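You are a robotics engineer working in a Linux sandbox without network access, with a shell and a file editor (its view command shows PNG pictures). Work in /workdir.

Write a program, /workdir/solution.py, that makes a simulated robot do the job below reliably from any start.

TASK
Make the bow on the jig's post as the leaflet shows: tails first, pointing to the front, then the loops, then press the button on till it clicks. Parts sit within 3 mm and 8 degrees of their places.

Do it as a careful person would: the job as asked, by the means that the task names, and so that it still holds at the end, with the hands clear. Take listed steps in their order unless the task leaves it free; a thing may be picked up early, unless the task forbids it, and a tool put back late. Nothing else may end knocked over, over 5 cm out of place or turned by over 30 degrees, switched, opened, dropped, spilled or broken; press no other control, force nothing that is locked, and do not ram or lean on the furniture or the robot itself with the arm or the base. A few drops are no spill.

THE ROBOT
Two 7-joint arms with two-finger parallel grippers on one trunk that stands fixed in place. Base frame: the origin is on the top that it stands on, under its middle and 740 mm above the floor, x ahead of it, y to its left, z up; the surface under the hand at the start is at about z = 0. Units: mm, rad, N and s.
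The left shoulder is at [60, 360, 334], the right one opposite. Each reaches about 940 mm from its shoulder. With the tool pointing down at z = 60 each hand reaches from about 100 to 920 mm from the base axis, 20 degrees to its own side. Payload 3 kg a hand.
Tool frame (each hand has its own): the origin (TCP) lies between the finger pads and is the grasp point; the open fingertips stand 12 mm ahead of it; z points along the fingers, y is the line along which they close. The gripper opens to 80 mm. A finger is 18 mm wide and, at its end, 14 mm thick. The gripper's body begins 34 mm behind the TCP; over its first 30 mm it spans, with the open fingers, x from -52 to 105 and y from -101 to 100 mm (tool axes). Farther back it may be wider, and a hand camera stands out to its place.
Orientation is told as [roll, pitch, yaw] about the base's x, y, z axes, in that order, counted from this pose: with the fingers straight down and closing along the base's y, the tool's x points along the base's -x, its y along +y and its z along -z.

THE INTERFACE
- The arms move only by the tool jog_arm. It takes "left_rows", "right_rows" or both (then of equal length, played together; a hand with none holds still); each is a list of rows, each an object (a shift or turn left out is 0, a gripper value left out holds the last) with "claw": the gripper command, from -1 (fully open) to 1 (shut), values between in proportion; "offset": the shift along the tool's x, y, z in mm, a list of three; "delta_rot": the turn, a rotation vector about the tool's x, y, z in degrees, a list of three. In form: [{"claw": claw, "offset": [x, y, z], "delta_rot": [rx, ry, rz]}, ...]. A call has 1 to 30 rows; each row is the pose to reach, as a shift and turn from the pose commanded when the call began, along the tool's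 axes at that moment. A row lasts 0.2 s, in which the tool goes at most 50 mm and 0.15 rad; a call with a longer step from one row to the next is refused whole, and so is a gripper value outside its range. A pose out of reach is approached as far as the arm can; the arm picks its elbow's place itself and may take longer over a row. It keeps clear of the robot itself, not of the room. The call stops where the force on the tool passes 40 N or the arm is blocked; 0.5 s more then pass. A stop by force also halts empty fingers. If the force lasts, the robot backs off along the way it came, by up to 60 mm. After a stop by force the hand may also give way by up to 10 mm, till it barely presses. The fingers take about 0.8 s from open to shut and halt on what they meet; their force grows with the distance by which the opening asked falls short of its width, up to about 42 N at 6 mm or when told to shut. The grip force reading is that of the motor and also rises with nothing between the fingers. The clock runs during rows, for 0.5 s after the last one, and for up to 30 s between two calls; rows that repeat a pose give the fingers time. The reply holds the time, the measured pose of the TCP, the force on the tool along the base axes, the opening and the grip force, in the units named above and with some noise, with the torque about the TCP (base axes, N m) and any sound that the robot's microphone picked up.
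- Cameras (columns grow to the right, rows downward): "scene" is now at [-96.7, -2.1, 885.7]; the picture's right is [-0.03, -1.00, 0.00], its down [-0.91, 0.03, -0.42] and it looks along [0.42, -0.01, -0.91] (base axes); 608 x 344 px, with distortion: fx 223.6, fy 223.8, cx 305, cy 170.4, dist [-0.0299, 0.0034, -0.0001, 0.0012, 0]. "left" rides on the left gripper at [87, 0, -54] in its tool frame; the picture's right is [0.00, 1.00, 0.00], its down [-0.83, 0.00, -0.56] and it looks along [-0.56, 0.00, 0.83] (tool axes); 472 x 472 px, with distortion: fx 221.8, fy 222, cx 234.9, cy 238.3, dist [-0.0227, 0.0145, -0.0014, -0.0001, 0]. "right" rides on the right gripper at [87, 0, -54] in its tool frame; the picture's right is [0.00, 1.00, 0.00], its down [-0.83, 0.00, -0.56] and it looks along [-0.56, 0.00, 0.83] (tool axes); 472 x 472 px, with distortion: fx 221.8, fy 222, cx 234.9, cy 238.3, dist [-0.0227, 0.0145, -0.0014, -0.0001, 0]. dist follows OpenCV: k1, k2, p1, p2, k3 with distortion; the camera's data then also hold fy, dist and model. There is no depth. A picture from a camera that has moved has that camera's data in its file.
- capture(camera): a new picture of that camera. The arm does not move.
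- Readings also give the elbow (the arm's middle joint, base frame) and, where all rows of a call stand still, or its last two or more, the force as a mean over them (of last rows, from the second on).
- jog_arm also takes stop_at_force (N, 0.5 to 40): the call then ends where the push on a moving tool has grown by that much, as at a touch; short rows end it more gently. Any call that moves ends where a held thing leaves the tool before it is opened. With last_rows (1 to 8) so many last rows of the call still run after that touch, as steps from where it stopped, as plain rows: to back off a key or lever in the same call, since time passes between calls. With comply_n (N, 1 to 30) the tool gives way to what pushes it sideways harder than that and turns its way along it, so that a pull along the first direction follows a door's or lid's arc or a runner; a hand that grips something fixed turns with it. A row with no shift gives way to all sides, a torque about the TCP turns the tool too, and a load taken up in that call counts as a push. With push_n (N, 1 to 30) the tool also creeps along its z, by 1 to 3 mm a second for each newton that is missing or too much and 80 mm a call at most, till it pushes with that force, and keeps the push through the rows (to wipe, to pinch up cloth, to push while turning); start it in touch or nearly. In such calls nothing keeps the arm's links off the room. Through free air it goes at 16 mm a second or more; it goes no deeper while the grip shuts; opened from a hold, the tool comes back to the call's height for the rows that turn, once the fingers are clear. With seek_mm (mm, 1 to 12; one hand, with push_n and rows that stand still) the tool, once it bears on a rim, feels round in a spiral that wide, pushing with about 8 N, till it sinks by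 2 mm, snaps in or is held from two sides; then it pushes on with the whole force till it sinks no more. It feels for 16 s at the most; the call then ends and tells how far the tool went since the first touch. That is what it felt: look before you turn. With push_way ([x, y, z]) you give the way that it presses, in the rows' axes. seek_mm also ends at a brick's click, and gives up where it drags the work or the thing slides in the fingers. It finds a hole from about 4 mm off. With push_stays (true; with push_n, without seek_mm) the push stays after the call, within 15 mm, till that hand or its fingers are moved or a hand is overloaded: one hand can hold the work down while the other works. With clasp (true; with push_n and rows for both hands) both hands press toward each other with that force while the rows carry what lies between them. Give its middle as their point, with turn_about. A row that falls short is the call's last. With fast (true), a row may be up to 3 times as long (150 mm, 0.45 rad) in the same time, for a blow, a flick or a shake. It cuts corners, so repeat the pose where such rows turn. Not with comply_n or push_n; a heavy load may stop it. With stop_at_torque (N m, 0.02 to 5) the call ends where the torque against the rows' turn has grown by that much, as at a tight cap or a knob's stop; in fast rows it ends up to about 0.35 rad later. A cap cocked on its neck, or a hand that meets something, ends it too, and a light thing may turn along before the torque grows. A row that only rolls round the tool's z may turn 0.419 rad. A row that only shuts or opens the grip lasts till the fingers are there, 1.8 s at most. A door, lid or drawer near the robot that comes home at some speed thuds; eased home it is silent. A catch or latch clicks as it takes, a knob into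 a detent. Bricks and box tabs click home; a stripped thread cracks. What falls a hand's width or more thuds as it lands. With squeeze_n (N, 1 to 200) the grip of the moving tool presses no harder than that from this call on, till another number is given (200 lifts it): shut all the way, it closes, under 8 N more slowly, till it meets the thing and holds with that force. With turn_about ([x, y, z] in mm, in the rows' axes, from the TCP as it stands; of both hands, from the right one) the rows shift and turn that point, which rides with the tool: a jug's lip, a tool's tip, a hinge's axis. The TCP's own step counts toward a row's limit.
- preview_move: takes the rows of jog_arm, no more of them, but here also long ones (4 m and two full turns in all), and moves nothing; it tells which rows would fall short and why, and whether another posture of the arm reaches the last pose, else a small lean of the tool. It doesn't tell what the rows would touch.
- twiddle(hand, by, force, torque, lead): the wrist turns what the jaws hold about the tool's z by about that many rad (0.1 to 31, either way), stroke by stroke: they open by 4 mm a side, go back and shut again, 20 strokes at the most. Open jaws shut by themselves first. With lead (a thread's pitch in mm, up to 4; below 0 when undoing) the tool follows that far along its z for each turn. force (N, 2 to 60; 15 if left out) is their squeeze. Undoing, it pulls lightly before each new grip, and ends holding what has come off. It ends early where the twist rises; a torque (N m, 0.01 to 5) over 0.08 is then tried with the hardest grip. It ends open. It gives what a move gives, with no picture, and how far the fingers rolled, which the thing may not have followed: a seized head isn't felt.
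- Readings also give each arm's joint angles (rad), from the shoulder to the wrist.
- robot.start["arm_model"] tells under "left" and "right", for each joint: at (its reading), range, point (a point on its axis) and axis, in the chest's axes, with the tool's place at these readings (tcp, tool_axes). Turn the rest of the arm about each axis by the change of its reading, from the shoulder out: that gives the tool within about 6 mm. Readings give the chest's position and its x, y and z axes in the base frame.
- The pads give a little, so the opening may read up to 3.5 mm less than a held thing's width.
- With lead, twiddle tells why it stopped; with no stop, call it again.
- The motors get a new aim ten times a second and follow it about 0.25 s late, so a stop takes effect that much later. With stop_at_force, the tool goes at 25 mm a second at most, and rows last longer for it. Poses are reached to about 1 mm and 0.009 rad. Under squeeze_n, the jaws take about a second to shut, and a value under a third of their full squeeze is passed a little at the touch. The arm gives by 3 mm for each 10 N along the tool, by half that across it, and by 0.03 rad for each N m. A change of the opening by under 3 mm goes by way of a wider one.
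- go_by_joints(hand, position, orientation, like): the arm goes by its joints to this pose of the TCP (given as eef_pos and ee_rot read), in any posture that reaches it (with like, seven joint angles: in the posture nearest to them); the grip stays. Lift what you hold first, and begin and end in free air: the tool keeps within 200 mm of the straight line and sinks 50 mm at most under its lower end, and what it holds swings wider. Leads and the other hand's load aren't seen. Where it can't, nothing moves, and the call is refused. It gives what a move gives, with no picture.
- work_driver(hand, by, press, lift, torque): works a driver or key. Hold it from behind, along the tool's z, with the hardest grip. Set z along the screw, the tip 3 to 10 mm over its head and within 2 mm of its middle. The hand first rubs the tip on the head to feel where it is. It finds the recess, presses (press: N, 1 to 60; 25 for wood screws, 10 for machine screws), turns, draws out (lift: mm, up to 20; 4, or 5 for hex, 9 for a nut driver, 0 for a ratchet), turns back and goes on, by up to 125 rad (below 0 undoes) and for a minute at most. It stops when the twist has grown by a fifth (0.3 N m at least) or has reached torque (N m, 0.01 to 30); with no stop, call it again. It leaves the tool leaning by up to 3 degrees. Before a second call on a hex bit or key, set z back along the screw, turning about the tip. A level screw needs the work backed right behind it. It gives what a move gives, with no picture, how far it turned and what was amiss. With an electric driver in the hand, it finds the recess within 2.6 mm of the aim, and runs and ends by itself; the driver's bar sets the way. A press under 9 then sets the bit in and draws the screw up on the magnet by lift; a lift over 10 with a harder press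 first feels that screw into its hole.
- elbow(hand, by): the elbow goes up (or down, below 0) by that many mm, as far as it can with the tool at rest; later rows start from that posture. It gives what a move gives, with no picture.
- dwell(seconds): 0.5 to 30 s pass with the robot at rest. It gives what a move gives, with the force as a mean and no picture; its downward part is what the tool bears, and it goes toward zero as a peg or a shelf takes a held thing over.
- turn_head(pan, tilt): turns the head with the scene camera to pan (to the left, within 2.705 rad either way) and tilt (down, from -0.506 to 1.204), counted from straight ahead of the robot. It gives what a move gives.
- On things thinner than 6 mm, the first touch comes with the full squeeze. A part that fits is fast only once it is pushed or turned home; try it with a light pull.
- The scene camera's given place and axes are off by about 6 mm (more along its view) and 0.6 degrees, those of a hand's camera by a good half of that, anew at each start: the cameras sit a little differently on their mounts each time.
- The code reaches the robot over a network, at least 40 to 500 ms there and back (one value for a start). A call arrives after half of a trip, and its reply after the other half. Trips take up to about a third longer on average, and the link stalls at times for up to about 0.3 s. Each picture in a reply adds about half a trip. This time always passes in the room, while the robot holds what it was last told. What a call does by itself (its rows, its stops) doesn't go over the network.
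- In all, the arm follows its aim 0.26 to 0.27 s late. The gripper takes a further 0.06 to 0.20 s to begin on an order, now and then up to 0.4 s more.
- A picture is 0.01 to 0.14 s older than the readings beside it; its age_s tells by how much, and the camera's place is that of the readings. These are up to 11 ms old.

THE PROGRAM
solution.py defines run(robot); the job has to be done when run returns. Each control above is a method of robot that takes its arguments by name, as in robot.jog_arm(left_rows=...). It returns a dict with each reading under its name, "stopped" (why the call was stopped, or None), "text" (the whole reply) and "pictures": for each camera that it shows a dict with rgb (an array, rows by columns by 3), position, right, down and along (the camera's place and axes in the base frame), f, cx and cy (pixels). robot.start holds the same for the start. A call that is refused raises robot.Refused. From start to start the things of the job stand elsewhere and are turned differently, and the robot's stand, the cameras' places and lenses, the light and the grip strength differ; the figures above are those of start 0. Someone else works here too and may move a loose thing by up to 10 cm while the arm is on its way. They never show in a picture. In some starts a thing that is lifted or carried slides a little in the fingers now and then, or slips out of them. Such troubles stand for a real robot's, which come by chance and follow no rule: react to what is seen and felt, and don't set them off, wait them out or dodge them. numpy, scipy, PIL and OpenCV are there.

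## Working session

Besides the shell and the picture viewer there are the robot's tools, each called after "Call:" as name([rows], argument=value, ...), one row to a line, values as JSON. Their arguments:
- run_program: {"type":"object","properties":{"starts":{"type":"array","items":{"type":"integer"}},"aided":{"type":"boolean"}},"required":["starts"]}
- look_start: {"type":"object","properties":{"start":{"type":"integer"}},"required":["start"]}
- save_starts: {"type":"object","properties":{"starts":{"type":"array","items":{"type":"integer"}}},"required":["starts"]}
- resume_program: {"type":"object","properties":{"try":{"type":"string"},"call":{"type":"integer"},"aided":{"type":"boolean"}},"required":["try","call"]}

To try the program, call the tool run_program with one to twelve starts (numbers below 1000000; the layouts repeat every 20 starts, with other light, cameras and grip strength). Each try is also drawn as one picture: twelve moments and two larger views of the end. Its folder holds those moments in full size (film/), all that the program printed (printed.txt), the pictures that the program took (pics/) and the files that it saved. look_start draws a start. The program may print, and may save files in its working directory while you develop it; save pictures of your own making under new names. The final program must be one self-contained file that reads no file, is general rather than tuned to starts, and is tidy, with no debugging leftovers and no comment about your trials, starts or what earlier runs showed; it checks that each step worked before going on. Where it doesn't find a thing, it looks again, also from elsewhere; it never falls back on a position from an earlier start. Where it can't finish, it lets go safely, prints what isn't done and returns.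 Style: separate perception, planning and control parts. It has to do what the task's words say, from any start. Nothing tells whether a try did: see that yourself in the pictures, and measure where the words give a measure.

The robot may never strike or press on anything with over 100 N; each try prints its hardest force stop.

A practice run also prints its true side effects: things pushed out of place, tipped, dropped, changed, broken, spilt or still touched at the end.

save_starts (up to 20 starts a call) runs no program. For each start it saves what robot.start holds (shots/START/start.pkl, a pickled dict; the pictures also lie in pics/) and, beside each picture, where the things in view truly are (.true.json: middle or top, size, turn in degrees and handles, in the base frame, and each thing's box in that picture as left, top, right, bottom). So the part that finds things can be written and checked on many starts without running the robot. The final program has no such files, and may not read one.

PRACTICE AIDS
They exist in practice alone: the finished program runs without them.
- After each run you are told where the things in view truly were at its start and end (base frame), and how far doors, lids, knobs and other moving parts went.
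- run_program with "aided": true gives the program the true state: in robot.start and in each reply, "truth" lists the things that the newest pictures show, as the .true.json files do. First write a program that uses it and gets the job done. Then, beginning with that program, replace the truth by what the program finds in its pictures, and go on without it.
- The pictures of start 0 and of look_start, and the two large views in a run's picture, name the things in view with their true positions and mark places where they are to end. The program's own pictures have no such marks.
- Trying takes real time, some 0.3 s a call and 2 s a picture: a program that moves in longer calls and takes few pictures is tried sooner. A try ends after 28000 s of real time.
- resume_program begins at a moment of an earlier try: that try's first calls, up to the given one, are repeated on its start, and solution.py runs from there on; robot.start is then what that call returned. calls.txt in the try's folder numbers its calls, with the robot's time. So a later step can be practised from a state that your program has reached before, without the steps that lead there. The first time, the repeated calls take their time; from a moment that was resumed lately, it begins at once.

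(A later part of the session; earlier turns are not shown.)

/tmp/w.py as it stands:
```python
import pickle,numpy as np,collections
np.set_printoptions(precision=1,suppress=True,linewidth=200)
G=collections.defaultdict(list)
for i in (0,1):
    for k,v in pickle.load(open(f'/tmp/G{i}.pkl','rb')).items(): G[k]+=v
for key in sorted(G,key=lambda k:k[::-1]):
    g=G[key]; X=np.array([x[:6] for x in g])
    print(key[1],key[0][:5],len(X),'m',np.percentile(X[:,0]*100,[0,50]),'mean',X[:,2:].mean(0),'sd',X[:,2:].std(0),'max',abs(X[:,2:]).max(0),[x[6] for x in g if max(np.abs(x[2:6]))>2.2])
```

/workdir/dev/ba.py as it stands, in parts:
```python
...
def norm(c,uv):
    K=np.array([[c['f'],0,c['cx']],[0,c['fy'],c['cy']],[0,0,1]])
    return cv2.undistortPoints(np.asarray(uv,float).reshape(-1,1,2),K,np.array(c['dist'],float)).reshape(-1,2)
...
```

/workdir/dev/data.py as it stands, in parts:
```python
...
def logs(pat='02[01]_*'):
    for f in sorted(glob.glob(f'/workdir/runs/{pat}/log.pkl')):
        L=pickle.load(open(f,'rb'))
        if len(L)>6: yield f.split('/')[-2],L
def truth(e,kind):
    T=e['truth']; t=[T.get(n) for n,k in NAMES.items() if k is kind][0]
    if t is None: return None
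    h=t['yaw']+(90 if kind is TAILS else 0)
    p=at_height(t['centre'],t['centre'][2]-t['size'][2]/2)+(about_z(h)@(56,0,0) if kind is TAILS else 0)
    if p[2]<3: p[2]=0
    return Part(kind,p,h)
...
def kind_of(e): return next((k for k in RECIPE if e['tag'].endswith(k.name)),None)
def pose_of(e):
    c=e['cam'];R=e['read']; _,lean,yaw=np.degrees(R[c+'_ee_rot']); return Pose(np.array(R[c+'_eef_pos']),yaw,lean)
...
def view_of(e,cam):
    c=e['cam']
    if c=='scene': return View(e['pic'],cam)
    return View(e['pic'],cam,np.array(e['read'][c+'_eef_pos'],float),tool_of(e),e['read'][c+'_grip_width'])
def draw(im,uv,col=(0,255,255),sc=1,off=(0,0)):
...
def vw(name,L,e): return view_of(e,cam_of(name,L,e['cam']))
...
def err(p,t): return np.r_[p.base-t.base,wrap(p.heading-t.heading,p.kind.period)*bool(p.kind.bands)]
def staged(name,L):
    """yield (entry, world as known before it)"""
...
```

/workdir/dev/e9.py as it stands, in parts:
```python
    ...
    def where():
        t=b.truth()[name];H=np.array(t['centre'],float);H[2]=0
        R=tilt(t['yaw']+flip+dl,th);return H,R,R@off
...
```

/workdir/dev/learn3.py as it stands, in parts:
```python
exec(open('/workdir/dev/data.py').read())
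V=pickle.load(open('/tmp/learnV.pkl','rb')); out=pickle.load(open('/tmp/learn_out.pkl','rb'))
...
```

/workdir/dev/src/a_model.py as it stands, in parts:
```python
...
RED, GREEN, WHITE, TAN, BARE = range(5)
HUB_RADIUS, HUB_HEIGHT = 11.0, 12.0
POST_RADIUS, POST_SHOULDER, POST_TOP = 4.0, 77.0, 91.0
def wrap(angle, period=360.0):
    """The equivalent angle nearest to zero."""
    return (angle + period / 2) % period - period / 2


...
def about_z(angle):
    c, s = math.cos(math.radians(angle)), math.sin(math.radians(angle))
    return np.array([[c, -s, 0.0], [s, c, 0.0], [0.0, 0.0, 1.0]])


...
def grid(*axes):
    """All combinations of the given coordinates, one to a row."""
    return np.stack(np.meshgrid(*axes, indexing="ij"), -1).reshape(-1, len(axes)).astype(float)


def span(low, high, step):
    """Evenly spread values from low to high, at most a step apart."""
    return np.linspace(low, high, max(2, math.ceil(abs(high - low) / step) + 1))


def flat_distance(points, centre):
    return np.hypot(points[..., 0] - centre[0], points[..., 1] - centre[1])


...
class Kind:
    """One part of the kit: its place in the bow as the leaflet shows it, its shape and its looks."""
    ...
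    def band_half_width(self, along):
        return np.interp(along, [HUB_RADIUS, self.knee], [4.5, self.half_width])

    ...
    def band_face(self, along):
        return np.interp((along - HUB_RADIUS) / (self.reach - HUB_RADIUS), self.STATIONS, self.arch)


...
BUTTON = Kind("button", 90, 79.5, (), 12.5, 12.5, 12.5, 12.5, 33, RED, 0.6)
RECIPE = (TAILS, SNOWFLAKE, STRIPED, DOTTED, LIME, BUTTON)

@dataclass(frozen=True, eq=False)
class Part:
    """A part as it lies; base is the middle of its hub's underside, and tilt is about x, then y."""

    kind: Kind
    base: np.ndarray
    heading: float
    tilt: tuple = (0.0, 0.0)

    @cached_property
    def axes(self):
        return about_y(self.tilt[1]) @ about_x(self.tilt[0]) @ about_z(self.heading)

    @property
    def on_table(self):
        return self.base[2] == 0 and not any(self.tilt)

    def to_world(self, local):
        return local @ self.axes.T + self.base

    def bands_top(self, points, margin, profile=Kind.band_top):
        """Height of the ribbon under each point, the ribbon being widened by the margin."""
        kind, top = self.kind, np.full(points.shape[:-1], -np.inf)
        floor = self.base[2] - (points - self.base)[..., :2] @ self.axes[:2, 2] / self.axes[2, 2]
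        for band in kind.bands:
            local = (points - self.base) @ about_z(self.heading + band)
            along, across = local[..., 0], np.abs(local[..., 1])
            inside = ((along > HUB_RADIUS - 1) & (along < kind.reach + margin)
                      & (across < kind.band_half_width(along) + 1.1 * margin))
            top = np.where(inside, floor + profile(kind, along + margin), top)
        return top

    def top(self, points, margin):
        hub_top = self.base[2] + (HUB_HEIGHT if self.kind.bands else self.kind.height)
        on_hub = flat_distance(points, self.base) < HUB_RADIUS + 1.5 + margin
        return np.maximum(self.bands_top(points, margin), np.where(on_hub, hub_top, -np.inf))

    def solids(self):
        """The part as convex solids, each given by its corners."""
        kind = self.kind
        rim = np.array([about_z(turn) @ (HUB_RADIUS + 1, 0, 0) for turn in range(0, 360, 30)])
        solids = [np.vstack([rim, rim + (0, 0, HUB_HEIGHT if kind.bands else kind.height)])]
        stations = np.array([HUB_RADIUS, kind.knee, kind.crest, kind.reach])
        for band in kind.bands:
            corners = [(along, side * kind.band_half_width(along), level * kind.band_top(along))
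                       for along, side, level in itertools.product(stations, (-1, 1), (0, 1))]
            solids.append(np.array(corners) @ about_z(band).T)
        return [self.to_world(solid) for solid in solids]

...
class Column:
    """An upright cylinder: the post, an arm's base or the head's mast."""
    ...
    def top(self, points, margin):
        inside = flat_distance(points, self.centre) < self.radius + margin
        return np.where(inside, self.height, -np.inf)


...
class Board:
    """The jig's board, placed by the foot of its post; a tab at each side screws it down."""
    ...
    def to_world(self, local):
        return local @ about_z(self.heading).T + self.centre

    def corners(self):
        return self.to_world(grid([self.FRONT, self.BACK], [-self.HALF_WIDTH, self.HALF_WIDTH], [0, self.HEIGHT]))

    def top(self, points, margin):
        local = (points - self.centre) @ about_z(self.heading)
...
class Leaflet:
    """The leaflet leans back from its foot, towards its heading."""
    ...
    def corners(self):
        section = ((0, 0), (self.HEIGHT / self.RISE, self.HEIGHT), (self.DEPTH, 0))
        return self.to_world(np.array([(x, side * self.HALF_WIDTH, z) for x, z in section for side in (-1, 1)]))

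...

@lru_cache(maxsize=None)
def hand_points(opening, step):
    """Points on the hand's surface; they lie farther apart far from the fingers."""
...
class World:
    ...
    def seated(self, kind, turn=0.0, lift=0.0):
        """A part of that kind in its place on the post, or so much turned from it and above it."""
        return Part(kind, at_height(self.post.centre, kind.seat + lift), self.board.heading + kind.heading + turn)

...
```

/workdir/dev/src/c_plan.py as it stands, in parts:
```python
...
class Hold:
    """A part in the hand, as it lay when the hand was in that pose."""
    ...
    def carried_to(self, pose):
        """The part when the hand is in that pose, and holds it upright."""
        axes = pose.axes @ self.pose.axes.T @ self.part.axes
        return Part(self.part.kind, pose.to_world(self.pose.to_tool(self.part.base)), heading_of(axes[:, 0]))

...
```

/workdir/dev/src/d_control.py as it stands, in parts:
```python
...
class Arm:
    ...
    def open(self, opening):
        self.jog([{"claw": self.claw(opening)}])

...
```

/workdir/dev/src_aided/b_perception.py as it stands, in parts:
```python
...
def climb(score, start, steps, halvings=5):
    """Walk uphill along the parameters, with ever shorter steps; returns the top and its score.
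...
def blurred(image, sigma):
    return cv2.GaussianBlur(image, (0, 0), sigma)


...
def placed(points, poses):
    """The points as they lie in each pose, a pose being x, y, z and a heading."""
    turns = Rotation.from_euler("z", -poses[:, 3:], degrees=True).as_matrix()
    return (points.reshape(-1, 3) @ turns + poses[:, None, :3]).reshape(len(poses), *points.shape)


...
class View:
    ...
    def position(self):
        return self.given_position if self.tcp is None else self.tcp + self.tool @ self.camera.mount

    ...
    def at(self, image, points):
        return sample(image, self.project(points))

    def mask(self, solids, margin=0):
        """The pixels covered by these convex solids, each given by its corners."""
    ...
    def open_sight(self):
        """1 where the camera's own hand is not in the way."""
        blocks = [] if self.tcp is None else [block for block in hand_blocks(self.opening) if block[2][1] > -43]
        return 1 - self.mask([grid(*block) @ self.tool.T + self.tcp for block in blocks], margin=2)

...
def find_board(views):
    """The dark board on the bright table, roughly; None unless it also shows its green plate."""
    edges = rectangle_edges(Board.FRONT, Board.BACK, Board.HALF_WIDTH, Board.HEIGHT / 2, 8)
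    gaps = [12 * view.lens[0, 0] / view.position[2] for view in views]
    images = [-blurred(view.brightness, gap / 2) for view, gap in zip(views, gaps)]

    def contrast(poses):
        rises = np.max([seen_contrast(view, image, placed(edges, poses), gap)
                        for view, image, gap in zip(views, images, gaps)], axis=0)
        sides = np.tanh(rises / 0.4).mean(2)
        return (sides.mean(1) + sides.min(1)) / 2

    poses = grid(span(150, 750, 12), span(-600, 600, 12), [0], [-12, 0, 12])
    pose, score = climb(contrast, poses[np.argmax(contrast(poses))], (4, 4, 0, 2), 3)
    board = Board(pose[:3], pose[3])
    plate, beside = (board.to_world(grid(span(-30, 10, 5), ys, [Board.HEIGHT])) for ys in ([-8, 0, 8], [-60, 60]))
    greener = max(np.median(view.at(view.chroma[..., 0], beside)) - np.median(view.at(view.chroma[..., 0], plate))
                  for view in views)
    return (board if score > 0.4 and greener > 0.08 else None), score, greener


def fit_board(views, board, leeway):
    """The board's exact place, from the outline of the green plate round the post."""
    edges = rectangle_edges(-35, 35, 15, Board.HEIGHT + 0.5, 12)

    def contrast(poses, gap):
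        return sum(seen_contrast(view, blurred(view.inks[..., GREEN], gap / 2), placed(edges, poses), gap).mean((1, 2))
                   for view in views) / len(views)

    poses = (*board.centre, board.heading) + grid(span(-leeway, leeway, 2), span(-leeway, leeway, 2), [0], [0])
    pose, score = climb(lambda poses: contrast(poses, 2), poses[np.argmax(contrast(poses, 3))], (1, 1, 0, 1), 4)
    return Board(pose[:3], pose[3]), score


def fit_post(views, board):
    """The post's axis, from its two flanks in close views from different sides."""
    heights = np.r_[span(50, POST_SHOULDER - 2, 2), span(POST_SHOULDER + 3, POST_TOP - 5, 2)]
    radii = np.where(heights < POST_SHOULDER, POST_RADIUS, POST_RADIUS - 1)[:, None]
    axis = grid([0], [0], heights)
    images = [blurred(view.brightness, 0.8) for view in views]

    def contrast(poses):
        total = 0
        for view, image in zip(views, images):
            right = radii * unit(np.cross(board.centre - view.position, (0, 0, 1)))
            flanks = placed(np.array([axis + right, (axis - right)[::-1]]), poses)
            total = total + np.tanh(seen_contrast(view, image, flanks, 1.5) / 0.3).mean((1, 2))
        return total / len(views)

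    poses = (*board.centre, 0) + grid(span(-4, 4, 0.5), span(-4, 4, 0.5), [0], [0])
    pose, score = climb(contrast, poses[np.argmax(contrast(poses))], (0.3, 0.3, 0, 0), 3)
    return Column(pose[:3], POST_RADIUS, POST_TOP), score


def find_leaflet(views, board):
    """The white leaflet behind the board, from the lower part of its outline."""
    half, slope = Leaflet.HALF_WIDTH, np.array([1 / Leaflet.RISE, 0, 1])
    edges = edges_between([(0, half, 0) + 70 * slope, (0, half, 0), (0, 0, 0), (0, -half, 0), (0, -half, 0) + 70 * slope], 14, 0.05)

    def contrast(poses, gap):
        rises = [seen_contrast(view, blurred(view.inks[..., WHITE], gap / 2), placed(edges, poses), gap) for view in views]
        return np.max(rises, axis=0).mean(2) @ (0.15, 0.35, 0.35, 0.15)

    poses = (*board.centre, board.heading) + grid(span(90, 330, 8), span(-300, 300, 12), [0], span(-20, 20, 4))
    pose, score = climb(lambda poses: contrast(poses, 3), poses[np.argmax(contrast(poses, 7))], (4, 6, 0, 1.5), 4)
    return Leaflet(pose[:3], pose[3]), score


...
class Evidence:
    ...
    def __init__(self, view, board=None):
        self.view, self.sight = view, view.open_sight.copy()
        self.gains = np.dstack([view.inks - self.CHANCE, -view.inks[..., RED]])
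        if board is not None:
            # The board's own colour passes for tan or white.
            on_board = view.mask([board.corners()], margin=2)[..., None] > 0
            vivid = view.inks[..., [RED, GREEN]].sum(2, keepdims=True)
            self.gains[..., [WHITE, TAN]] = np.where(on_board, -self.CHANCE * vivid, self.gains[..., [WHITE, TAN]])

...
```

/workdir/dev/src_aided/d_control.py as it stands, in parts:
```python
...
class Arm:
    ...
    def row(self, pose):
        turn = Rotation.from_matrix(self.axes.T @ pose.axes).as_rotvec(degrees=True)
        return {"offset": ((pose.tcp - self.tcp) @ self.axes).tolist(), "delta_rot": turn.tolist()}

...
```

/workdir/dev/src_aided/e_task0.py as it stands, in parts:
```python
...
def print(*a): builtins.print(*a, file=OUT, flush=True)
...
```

```bash
cd /workdir/dev; python - <<'E'
s=open('src/b_perception.py').read()
s=s.replace('''    """The points as they lie in each pose, a pose being x, y, z and a heading."""
    turns = Rotation.from_euler("z", -poses[:, 3:], degrees=True).as_matrix()
    return (points.reshape(-1, 3) @ turns + poses[:, None, :3]).reshape(len(poses), *points.shape)
''','''    """The points as they lie in each pose: x, y, z, a heading and perhaps the tilts about x and y."""
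    turns = Rotation.from_euler("zxy"[:poses.shape[1] - 3], poses[:, 3:], degrees=True).inv().as_matrix()
    return (points.reshape(-1, 3) @ turns + poses[:, None, :3]).reshape(len(poses), *points.shape)
''')
s=s.replace("    return (board if score > 0.4 and greener > 0.08 else None), score, greener","    return board if score > 0.4 and greener > 0.15 else None")
s=s.replace('''from the outline of the green plate round the post."""''','''from the outline of the green plate round the post; or None."""''').replace("    return Board(pose[:3], pose[3]), score","    return Board(pose[:3], pose[3]) if score > 0.25 else None")
s=s.replace('''in close views from different sides."""''','''in close views from different sides; or None."""''').replace("    return Column(pose[:3], POST_RADIUS, POST_TOP), score","    return pose[:3] if score > 0.5 else None")
s=s.replace('''from the lower part of its outline."""''','''from the lower part of its outline; or None."""''').replace("    return Leaflet(pose[:3], pose[3]), score","    return Leaflet(pose[:3], pose[3]) if score > 0.45 else None")
a=s.index('@lru_cache(maxsize=None)\ndef pattern_of')
s=s[:a]+'''@dataclass(frozen=True, eq=False)
class Pattern:
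    """Points spread in no order over a part's face, each with its ink and standing for that area."""

    points: np.ndarray
    inks: np.ndarray
    area: float

    def only(self, chosen):
        return Pattern(self.points[chosen], self.inks[chosen], self.area)

    def thinned(self, count):
        return Pattern(self.points[:count], self.inks[:count], self.area * max(1, len(self.inks) / count))


def button_pattern():
    """A red ball on a red stem, with a ring round it that is not red."""
    ball = np.random.default_rng(0).normal(size=(500, 3))
    ball = BUTTON.reach * ball / np.linalg.norm(ball, axis=1, keepdims=True) + (0, 0, BUTTON.height - BUTTON.reach)
    stem = [about_z(turn) @ (10.5, 0, z) for turn in range(0, 360, 8) for z in (0.5, 3)]
    ring = [about_z(turn) @ (21, 0, 17) for turn in range(0, 360, 2)]
    return Pattern(np.vstack([ball, stem, ring]), np.repeat([RED, BARE], [len(ball) + len(stem), len(ring)]), 1.0)


def ribbon_pattern(kind, step=1.5):
    """The print on the bands' upper faces, and the top of the hub round its eyelet."""
    along, aside = grid(np.arange(HUB_RADIUS + 1, kind.reach - 3, step), np.arange(-24.75, 25, step)).T
    share = aside / kind.band_half_width(along)
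    inside = (np.abs(share) < 1) & (along < kind.reach - kind.notch * (1 - np.abs(share)))
    face = np.column_stack([along, aside, kind.band_face(along)])[inside]
    face_inks = kind.printed(along, share * kind.half_width)[inside]
    hub = grid(np.arange(-9.75, 10, step), np.arange(-9.75, 10, step), [HUB_HEIGHT])
    hub = hub[np.abs(flat_distance(hub, (0, 0)) - 9) < 1.5]
    return Pattern(np.vstack([*(face @ about_z(band).T for band in kind.bands), hub]),
                   np.r_[np.tile(face_inks, len(kind.bands)), np.full(len(hub), kind.hub_ink)], step ** 2)


@lru_cache(maxsize=None)
def pattern_of(kind):
    pattern = ribbon_pattern(kind) if kind.bands else button_pattern()
    return pattern.only(np.random.default_rng(0).permutation(len(pattern.inks)))


class Evidence:
    """What a view says for or against each ink at each pixel, with known things left out."""

    CHANCE = 0.35       # a pattern explains nothing where less than this share of it matches

    def __init__(self, view, board=None):
        self.view, self.sight = view, view.open_sight.copy()
        self.gains = np.dstack([view.inks - self.CHANCE, -view.inks[..., RED]])
        if board is not None:
            # The board's own colour passes for tan or white.
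            on_board = view.mask([board.corners()], margin=2)[..., None] > 0
            vivid = view.inks[..., [RED, GREEN]].sum(2, keepdims=True)
            self.gains[..., [WHITE, TAN]] = np.where(on_board, -self.CHANCE * vivid, self.gains[..., [WHITE, TAN]])

    def leave_out(self, *things):
        self.sight *= 1 - self.view.mask([solid for thing in things for solid in thing.solids()], margin=2)
        return self

    def facing(self, part):
        """The points of the part's pattern that its own ribbon does not hide from the camera."""
        pattern, distances = pattern_of(part.kind), span(5, 65, 6)
        points = part.to_world(pattern.points)
        rays = self.view.position - points
        along_rays = points[:, None] + distances[:, None] * (rays / np.linalg.norm(rays, axis=1, keepdims=True))[:, None]
        return pattern.only((along_rays[..., 2] - part.bands_top(along_rays, 0, Kind.band_face) > 0.12 * distances).all(1))

    def scorer(self, pattern, blur):
        """A function that tells how much area the pattern explains in each pose; blur is in mm."""
        sigma = max(0.4, blur * self.view.lens[0, 0] / self.view.position[2])
        sets = [(blurred(self.gains[..., ink] * self.sight, sigma), pattern.points[pattern.inks == ink])
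                for ink in np.unique(pattern.inks)]
        return lambda poses: pattern.area * sum((self.view.at(image, placed(points, poses)).sum(1)
                                                 for image, points in sets), np.zeros(len(poses)))


def pose_row(part):
    return np.r_[part.base, part.heading, part.tilt]


def part_at(kind, row):
    return Part(kind, row[:3], row[3], tuple(row[4:]) or (0.0, 0.0))


def fit_part(evidences, part, free=(1, 1, 0, 1, 0, 0), swing=0):
    """Change the free ones of the part's pose till it best explains the views; returns it and the area.

    All headings within the swing are tried first.
    """
    steps = np.multiply(free, [1, 1, 1] + 3 * [bool(part.kind.bands)])
    patterns = [evidence.facing(part) for evidence in evidences]
    poses = pose_row(part) + grid([0], [0], [0], span(-swing, swing, 2), [0], [0])
    for blur, count in ((2.5, 400), (0.6, 1600)):
        scorers = [evidence.scorer(pattern.thinned(count), blur) for evidence, pattern in zip(evidences, patterns)]

        def explained(poses):
            return sum(scorer(poses) for scorer in scorers)

        pose, area = climb(explained, poses[np.argmax(explained(poses))], steps * blur, 3)
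        poses = pose[None]
    return part_at(part.kind, pose), area


def likeness(evidences, part):
    """How the part's pattern correlates with what the views show there, and the share of it that is seen."""
    shown, printed = [], []
    for evidence in evidences:
        pattern = evidence.facing(part)
        pattern = pattern.only(evidence.view.at(evidence.sight, part.to_world(pattern.points)) > 0.99)
        shown.append(evidence.view.at(evidence.view.inks, part.to_world(pattern.points))[:, [RED, GREEN]])
        printed.append(pattern.inks[:, None] == (RED, GREEN))
    share = max(map(len, shown)) / len(pattern_of(part.kind).inks)
    if share < 0.02:
        return 0.0, 0.0
    shown, printed = ((np.vstack(inks) - np.vstack(inks).mean(0)).ravel() for inks in (shown, printed))
    return shown @ printed / (np.linalg.norm(shown) * np.linalg.norm(printed) + 1), share


def is_shown(evidences, part, least_share):
    correlation, share = likeness(evidences, part)
    return correlation > part.kind.least_likeness and share > least_share


def hub_places(evidence, kind, places):
    """Those of the places where that kind's hub could lie: its ink is there, and red or green is near."""
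    view, inks = evidence.view, np.maximum(evidence.gains, 0) * evidence.sight[..., None]
    pixel, tops = view.lens[0, 0] / view.position[2], places + (0, 0, HUB_HEIGHT)
    own = inks[..., kind.hub_ink] + inks[..., GREEN] * (kind.hub_ink == TAN)
    vivid = inks[..., RED] + inks[..., GREEN]
    return places[(view.at(blurred(own, 4 * pixel), tops) > 0.12) & (view.at(blurred(vivid, 8 * pixel), tops) > 0.03)]


def rough_poses(evidence, kind, places, count):
    """A few different poses, with the hub at one of the places, in which the part explains most."""
    places, scorer = hub_places(evidence, kind, places), evidence.scorer(pattern_of(kind).thinned(100), 4)
    if len(places):
        batches = [np.column_stack([places, np.full(len(places), heading)])
                   for heading in (np.arange(0, kind.period, 9) if kind.bands else [0])]
        poses, areas = np.vstack(batches), np.concatenate([scorer(batch) for batch in batches])
        for _ in range(count):
            pose = poses[np.argmax(areas)]
            areas[(flat_distance(poses, pose) < 12) & (np.abs(wrap(poses[:, 3] - pose[3], kind.period)) < 20)] = -np.inf
            yield part_at(kind, pose)


def search_table(evidences, kind, board):
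    """The place on the table where the part explains most, or None; and how much that is."""
    places = board.to_world(grid(span(-430, 400, 5), span(-720, 720, 5), [0]))
    places = places[board.top(places, 0) < 0]
    fits = [fit_part(evidences, part) for evidence in evidences for part in rough_poses(evidence, kind, places, 3)]
    return max(fits, key=lambda fit: fit[1], default=(None, 0.0))


def find_parts(views, world, wanted):
    """The wanted parts that lie flat on the table in these views, and other loose ones that are well seen.

    Each is looked for where it was, then everywhere; a pixel goes to the part that explains most.
    """
    evidences = [Evidence(view, world.board).leave_out(world.leaflet, *world.stacked.values()) for view in views]
    found, missing = {}, [kind for kind in wanted if kind not in world.loose]

    def explain(part):
        for evidence in evidences:
            evidence.leave_out(part)

    def take(part):
        if part is not None and is_shown(evidences, part, 0.25 if part.kind in wanted else 0.6):
            found[part.kind] = part
            explain(part)
        return part is not None and part.kind in found

    for known in [world.loose[kind] for kind in RECIPE if kind in world.loose]:
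        if known.kind not in wanted and (likeness(evidences, known)[1] < 0.6 or not known.on_table):
            explain(known)
        elif not known.on_table or not take(fit_part(evidences, known)[0]):
            missing.append(known.kind)
    for part, area in sorted((search_table(evidences, kind, world.board) for kind in missing), key=lambda fit: -fit[1]):
        if part is not None and fit_part(evidences, part)[1] < 0.9 * area:
            part, _ = search_table(evidences, part.kind, world.board)
        take(part)
    return found


def measure_part(view, part, free, swing=0, covers=(), leeway=7):
    """The pose of a part that should be about there, under those covers; None if the view doesn't show it."""
    evidences = [Evidence(view).leave_out(*covers)]
    seen, _ = fit_part(evidences, part, free, swing)
    return seen if np.linalg.norm(seen.base - part.base) < leeway and is_shown(evidences, seen, 0.2) else None


'''
open('src/b_perception.py','w').write(s)
s=open('src/a_model.py').read()
s=s.replace('''    def corners(self):
        section = ((0, 0), (self.HEIGHT / self.RISE, self.HEIGHT), (self.DEPTH, 0))
        return self.to_world(np.array([(x, side * self.HALF_WIDTH, z) for x, z in section for side in (-1, 1)]))
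''','''    def solids(self):
        section = ((0, 0), (self.HEIGHT / self.RISE, self.HEIGHT), (self.DEPTH, 0))
        return [self.to_world(np.array([(x, side * self.HALF_WIDTH, z) for x, z in section for side in (-1, 1)]))]
''').replace('''    def corners(self):
        return self.to_world(grid([self.FRONT, self.BACK], [-self.HALF_WIDTH, self.HALF_WIDTH], [0, self.HEIGHT]))''','''    def solids(self):
        return [self.to_world(grid([self.FRONT, self.BACK], [-self.HALF_WIDTH, self.HALF_WIDTH], [0, self.HEIGHT]))]''')
open('src/a_model.py','w').write(s)
E
sed -i 's/view.mask(\[board.corners()\], margin=2)/view.mask(board.solids(), margin=2)/' src/b_perception.py
cat > /tmp/v.py <<'E'
exec(open('/workdir/dev/data.py').read())
import collections
G=collections.defaultdict(list); T=collections.defaultdict(list)
for name,L in list(logs())[int(sys.argv[1])::2]:
    last=None
    for e,w in staged(name,L):
        k=kind_of(e); tag=e['tag'].split()[0]; tr=truth(e,k)
        if tr is None: continue
        v=vw(name,L,e); t=time.time(); ev=[Evidence(v)]
        if tag in('hover','lost'):
            F=find_parts([v],w,[k]); p=F.get(k)
            for k2 in F:
                if k2 is not k: G[k2.name,'other'].append((*likeness(ev,F[k2]),*err(F[k2],truth(e,k2) or w.loose[k2]),name[9:]))
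        elif tag=='shut' and tr.base[2]==0:
            p=measure_part(v,replace(tr,base=tr.base+(1.5,1,0),heading=tr.heading+2),(.5,.5,0,1,0,0)); last=Hold(e['cam'],pose_of(e),p or tr)
        elif tag=='over' and e['read'][e['cam']+'_grip_width']>15 and last and k.bands:
            p=measure_part(v,last.carried_to(pose_of(e)),(.5,.5,0,1,0,0),16)
        elif tag=='seated' and k.bands:
            p=measure_part(v,w.seated(k),(0,0,0,1,0,0),k.period/2)
        elif tag=='seated':
            for i,k2 in enumerate(RECIPE[:5]):
                cov=[w.stacked[q] for q in RECIPE[i+1:5]]+[tr]; p=measure_part(v,w.seated(k2),(0,0,0,1,0,0),20,cov); l=likeness([Evidence(v).leave_out(*cov)],p or w.seated(k2))
                if p is None: print('none final',name[9:],k2.name,np.round(l,2))
                else: G[k2.name,'final'].append((*l,*err(p,truth(e,k2) or w.stacked[k2]),name[9:]))
            continue
        else: continue
        T[tag].append(time.time()-t)
        if p is None: print('none',tag,name[9:],k.name,np.round(likeness(ev,tr),2),round(pose_of(e).lean))
        else: G[k.name,tag].append((*likeness(ev,p),*err(p,tr),name[9:]))
pickle.dump(dict(G),open(f'/tmp/G{sys.argv[1]}.pkl','wb')); print({k:round(np.mean(v),2) for k,v in T.items()})
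E
export OMP_NUM_THREADS=1; timeout 500 python /tmp/v.py 0 & timeout 500 python /tmp/v.py 1; wait; python /tmp/w.py
```

```text
none shut 20 tails [0.88 0.14] 30
none over 20 tails [0.93 0.14] 30
none shut 20 tails [0.91 0.12] 40
none over 20 tails [0.93 0.12] 40
none final 20 tails [0.98 0.15]
none shut 22 button [-0.02  0.73] -15
none final 22 tails [0.87 0.07]
none shut 27 tails [0.84 0.16] 30
none over 27 tails [0.84 0.16] 30
none shut 29 button [0.34 0.73] 0
none final 29 tails [0.51 0.06]
none shut 31 button [-0.06  0.71] -15
none final 31 tails [0.57 0.06]
none final 31 snowflake loops [0.42 0.55]
none final 31 lime loops [0.34 0.6 ]
none shut 33 lime loops [0.65 0.26] -12
none over 33 lime loops [0.55 0.25] -12
none shut 33 button [-0.07  0.71] -15
none final 33 tails [0.   0.03]
none shut 38 button [0.25 0.73] -15
none final 38 tails [0.28 0.07]
none final 38 lime loops [0.47 0.6 ]
none shut 47 tails [0.89 0.16] 30
none over 47 tails [0.89 0.15] 30
none final 47 tails [0.86 0.15]
{'hover': np.float64(0.23), 'shut': np.float64(0.14), 'over': np.float64(0.13), 'seated': np.float64(0.11), 'lost': np.float64(0.18)}
none shut 21 tails [0.9  0.15] 30
none over 21 tails [0.89 0.15] 30
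none shut 21 lime loops [0.65 0.28] -12
none shut 21 button [-0.06  0.69] -15
none final 21 tails [0.13 0.04]
none final 21 lime loops [0.43 0.59]
none shut 26 tails [0.92 0.11] 40
none over 26 tails [0.9  0.11] 40
none final 28 tails [0.57 0.13]
none final 30 tails [0.93 0.08]
none shut 32 tails [0.88 0.18] 30
none over 32 tails [0.88 0.18] 30
none final 32 tails [0.9  0.15]
none final 34 tails [0.8  0.17]
none shut 37 button [0.37 0.73] 15
none final 37 tails [0.9  0.15]
none shut 39 button [0.45 0.74] 15
none final 39 tails [0.96 0.14]
{'hover': np.float64(0.25), 'shut': np.float64(0.14), 'over': np.float64(0.14), 'seated': np.float64(0.11), 'lost': np.float64(0.61)}
final dotte 16 m [67.2 79.1] mean [ 0.2 -0.1  0.   0.5] sd [0.4 0.6 0.  0.3] max [1.  1.  0.  0.9] []
final lime  13 m [67.1 75.2] mean [ 0.4  0.1  0.  -0. ] sd [0.5 0.5 0.  0.6] max [1.  1.  0.  1.2] []
final snowf 15 m [49.2 57.7] mean [0.3 0.1 0.  0.2] sd [0.5 0.2 0.  0.5] max [1.  1.  0.  1.1] []
final strip 16 m [65.7 79.5] mean [ 0.1  0.   0.  -0.5] sd [0.5 0.5 0.  0.6] max [1.  1.  0.  1.5] []
final tails 2 m [98.3 98.6] mean [-0.5  0.5  0.   0.2] sd [0.5 0.5 0.  0.1] max [1.  1.  0.  0.3] []
hover butto 18 m [65.6 86.6] mean [-0.  -0.8  0.   0. ] sd [0.4 0.5 0.  0. ] max [1.1 1.7 0.  0. ] []
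hover dotte 16 m [81.9 82.7] mean [ 0.2 -0.3  0.   0.1] sd [0.3 0.5 0.  0.4] max [0.9 1.  0.  1. ] []
hover lime  18 m [64.9 80.9] mean [ 0.2 -0.1  0.   0.4] sd [0.3 0.4 0.  0.3] max [0.8 0.9 0.  1. ] []
hover snowf 22 m [62.2 64.7] mean [-0.   0.1  0.  -0. ] sd [0.4 0.6 0.  0.3] max [1.1 1.7 0.  0.7] []
hover strip 44 m [80.5 82.5] mean [-0.1 -0.2  0.  -0.1] sd [0.4 0.4 0.  0.3] max [1.2 1.6 0.  0.8] []
hover tails 42 m [93.9 97.6] mean [-0.4 -0.3 -1.  -0.2] sd [0.5 1.3 2.9 0.5] max [ 1.4  4.4 10.   1.5] ['26', '26', '26', '26']
lost butto 1 m [88.1 88.1] mean [ 0.4 -0.2  0.   0. ] sd [0. 0. 0. 0.] max [0.4 0.2 0.  0. ] []
lost snowf 1 m [57.3 57.3] mean [ 0.9 -0.8  0.   0.4] sd [0. 0. 0. 0.] max [0.9 0.8 0.  0.4] []
lost strip 2 m [81. 81.] mean [-0.5 -2.2  0.  -0.3] sd [0.1 0.2 0.  0.1] max [0.5 2.4 0.  0.4] ['28']
lost tails 4 m [94.9 96.1] mean [ 0.4  0.2 -2.5  0. ] sd [0.6 0.9 4.3 0.4] max [ 1.2  1.3 10.   0.6] ['26']
other butto 18 m [67.3 83.3] mean [-0.4 -0.3  0.   0. ] sd [0.9 0.8 0.  0. ] max [2.3 2.5 0.  0. ] ['28']
other dotte 28 m [70.8 82.8] mean [0.8 0.1 0.  0.1] sd [0.5 0.8 0.  0.2] max [2.3 2.7 0.  0.4] ['28', '28', '28']
other lime  2 m [64.7 73.5] mean [ 0.1 -1.   0.   1.1] sd [0.9 0.9 0.  0.5] max [0.9 1.9 0.  1.6] []
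other snowf 5 m [59.1 60.9] mean [ 0.2 -0.4  0.   0.3] sd [0.8 1.2 0.  0.4] max [1.6 2.4 0.  0.8] ['26']
over dotte 16 m [82.8 83.7] mean [-0.   0.   0.1  0.1] sd [0.5 0.5 0.5 0.4] max [0.9 0.8 1.  0.9] []
over lime  15 m [74.7 83.5] mean [-0.1  0.6 -0.1  0.4] sd [0.6 0.8 0.4 0.5] max [1.8 2.5 0.8 1.9] ['21']
over snowf 18 m [56.2 63.9] mean [ 0.   0.2  0.2 -0. ] sd [0.3 0.5 0.9 0.3] max [0.6 1.3 3.6 0.8] ['25']
over strip 19 m [80.6 83.9] mean [ 0.   0.2  0.  -0.2] sd [0.4 0.5 0.5 0.4] max [0.9 1.6 1.4 1. ] []
over tails 20 m [96.7 97.9] mean [-0.6 -0.  -0.  -0. ] sd [0.3 0.4 0.7 0.4] max [1.2 0.8 1.7 0.8] []
seated dotte 16 m [76.2 79.8] mean [0.4 0.1 0.  0.1] sd [0.5 0.5 0.  0.4] max [1.  1.  0.  0.8] []
seated lime  16 m [62.4 80.2] mean [ 0.5  0.2  0.  -0. ] sd [0.5 0.6 0.  0.4] max [1.  1.  0.  1.1] []
seated snowf 17 m [51.1 60.3] mean [0.3 0.  0.  0.1] sd [0.5 0.5 0.  0.5] max [1. 1. 0. 1.] []
seated strip 16 m [73.5 79.9] mean [ 0.2  0.2  0.  -0.2] sd [0.4 0.4 0.  0.5] max [1.  1.  0.  1.1] []
seated tails 17 m [82.7 94.8] mean [-0.3 -0.  -2.4  0.2] sd [0.5 0.5 9.4 0.6] max [ 1.   1.  40.   1.1] ['28']
shut butto 9 m [61.3 71.2] mean [-0.2 -0.7  0.   0. ] sd [0.4 0.5 0.  0. ] max [0.8 1.6 0.  0. ] []
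shut dotte 16 m [83.  83.9] mean [0.1 0.4 0.  0.1] sd [0.3 0.4 0.  0.4] max [0.6 0.9 0.  0.8] []
shut lime  14 m [81.4 82.9] mean [0.2 0.3 0.  0.6] sd [0.3 0.7 0.  0.5] max [0.7 1.4 0.  1.4] []
shut snowf 19 m [60.  63.8] mean [0.  0.1 0.  0.1] sd [0.3 0.4 0.  0.3] max [0.6 0.8 0.  0.8] []
shut strip 21 m [82.6 84.2] mean [ 0.2  0.2  0.  -0.1] sd [0.3 0.5 0.  0.4] max [0.9 1.1 0.  0.7] []
shut tails 25 m [96.5 98.1] mean [-0.4  0.3  0.   0. ] sd [0.6 0.5 0.  0.4] max [1.3 1.5 0.  0.6] []
```

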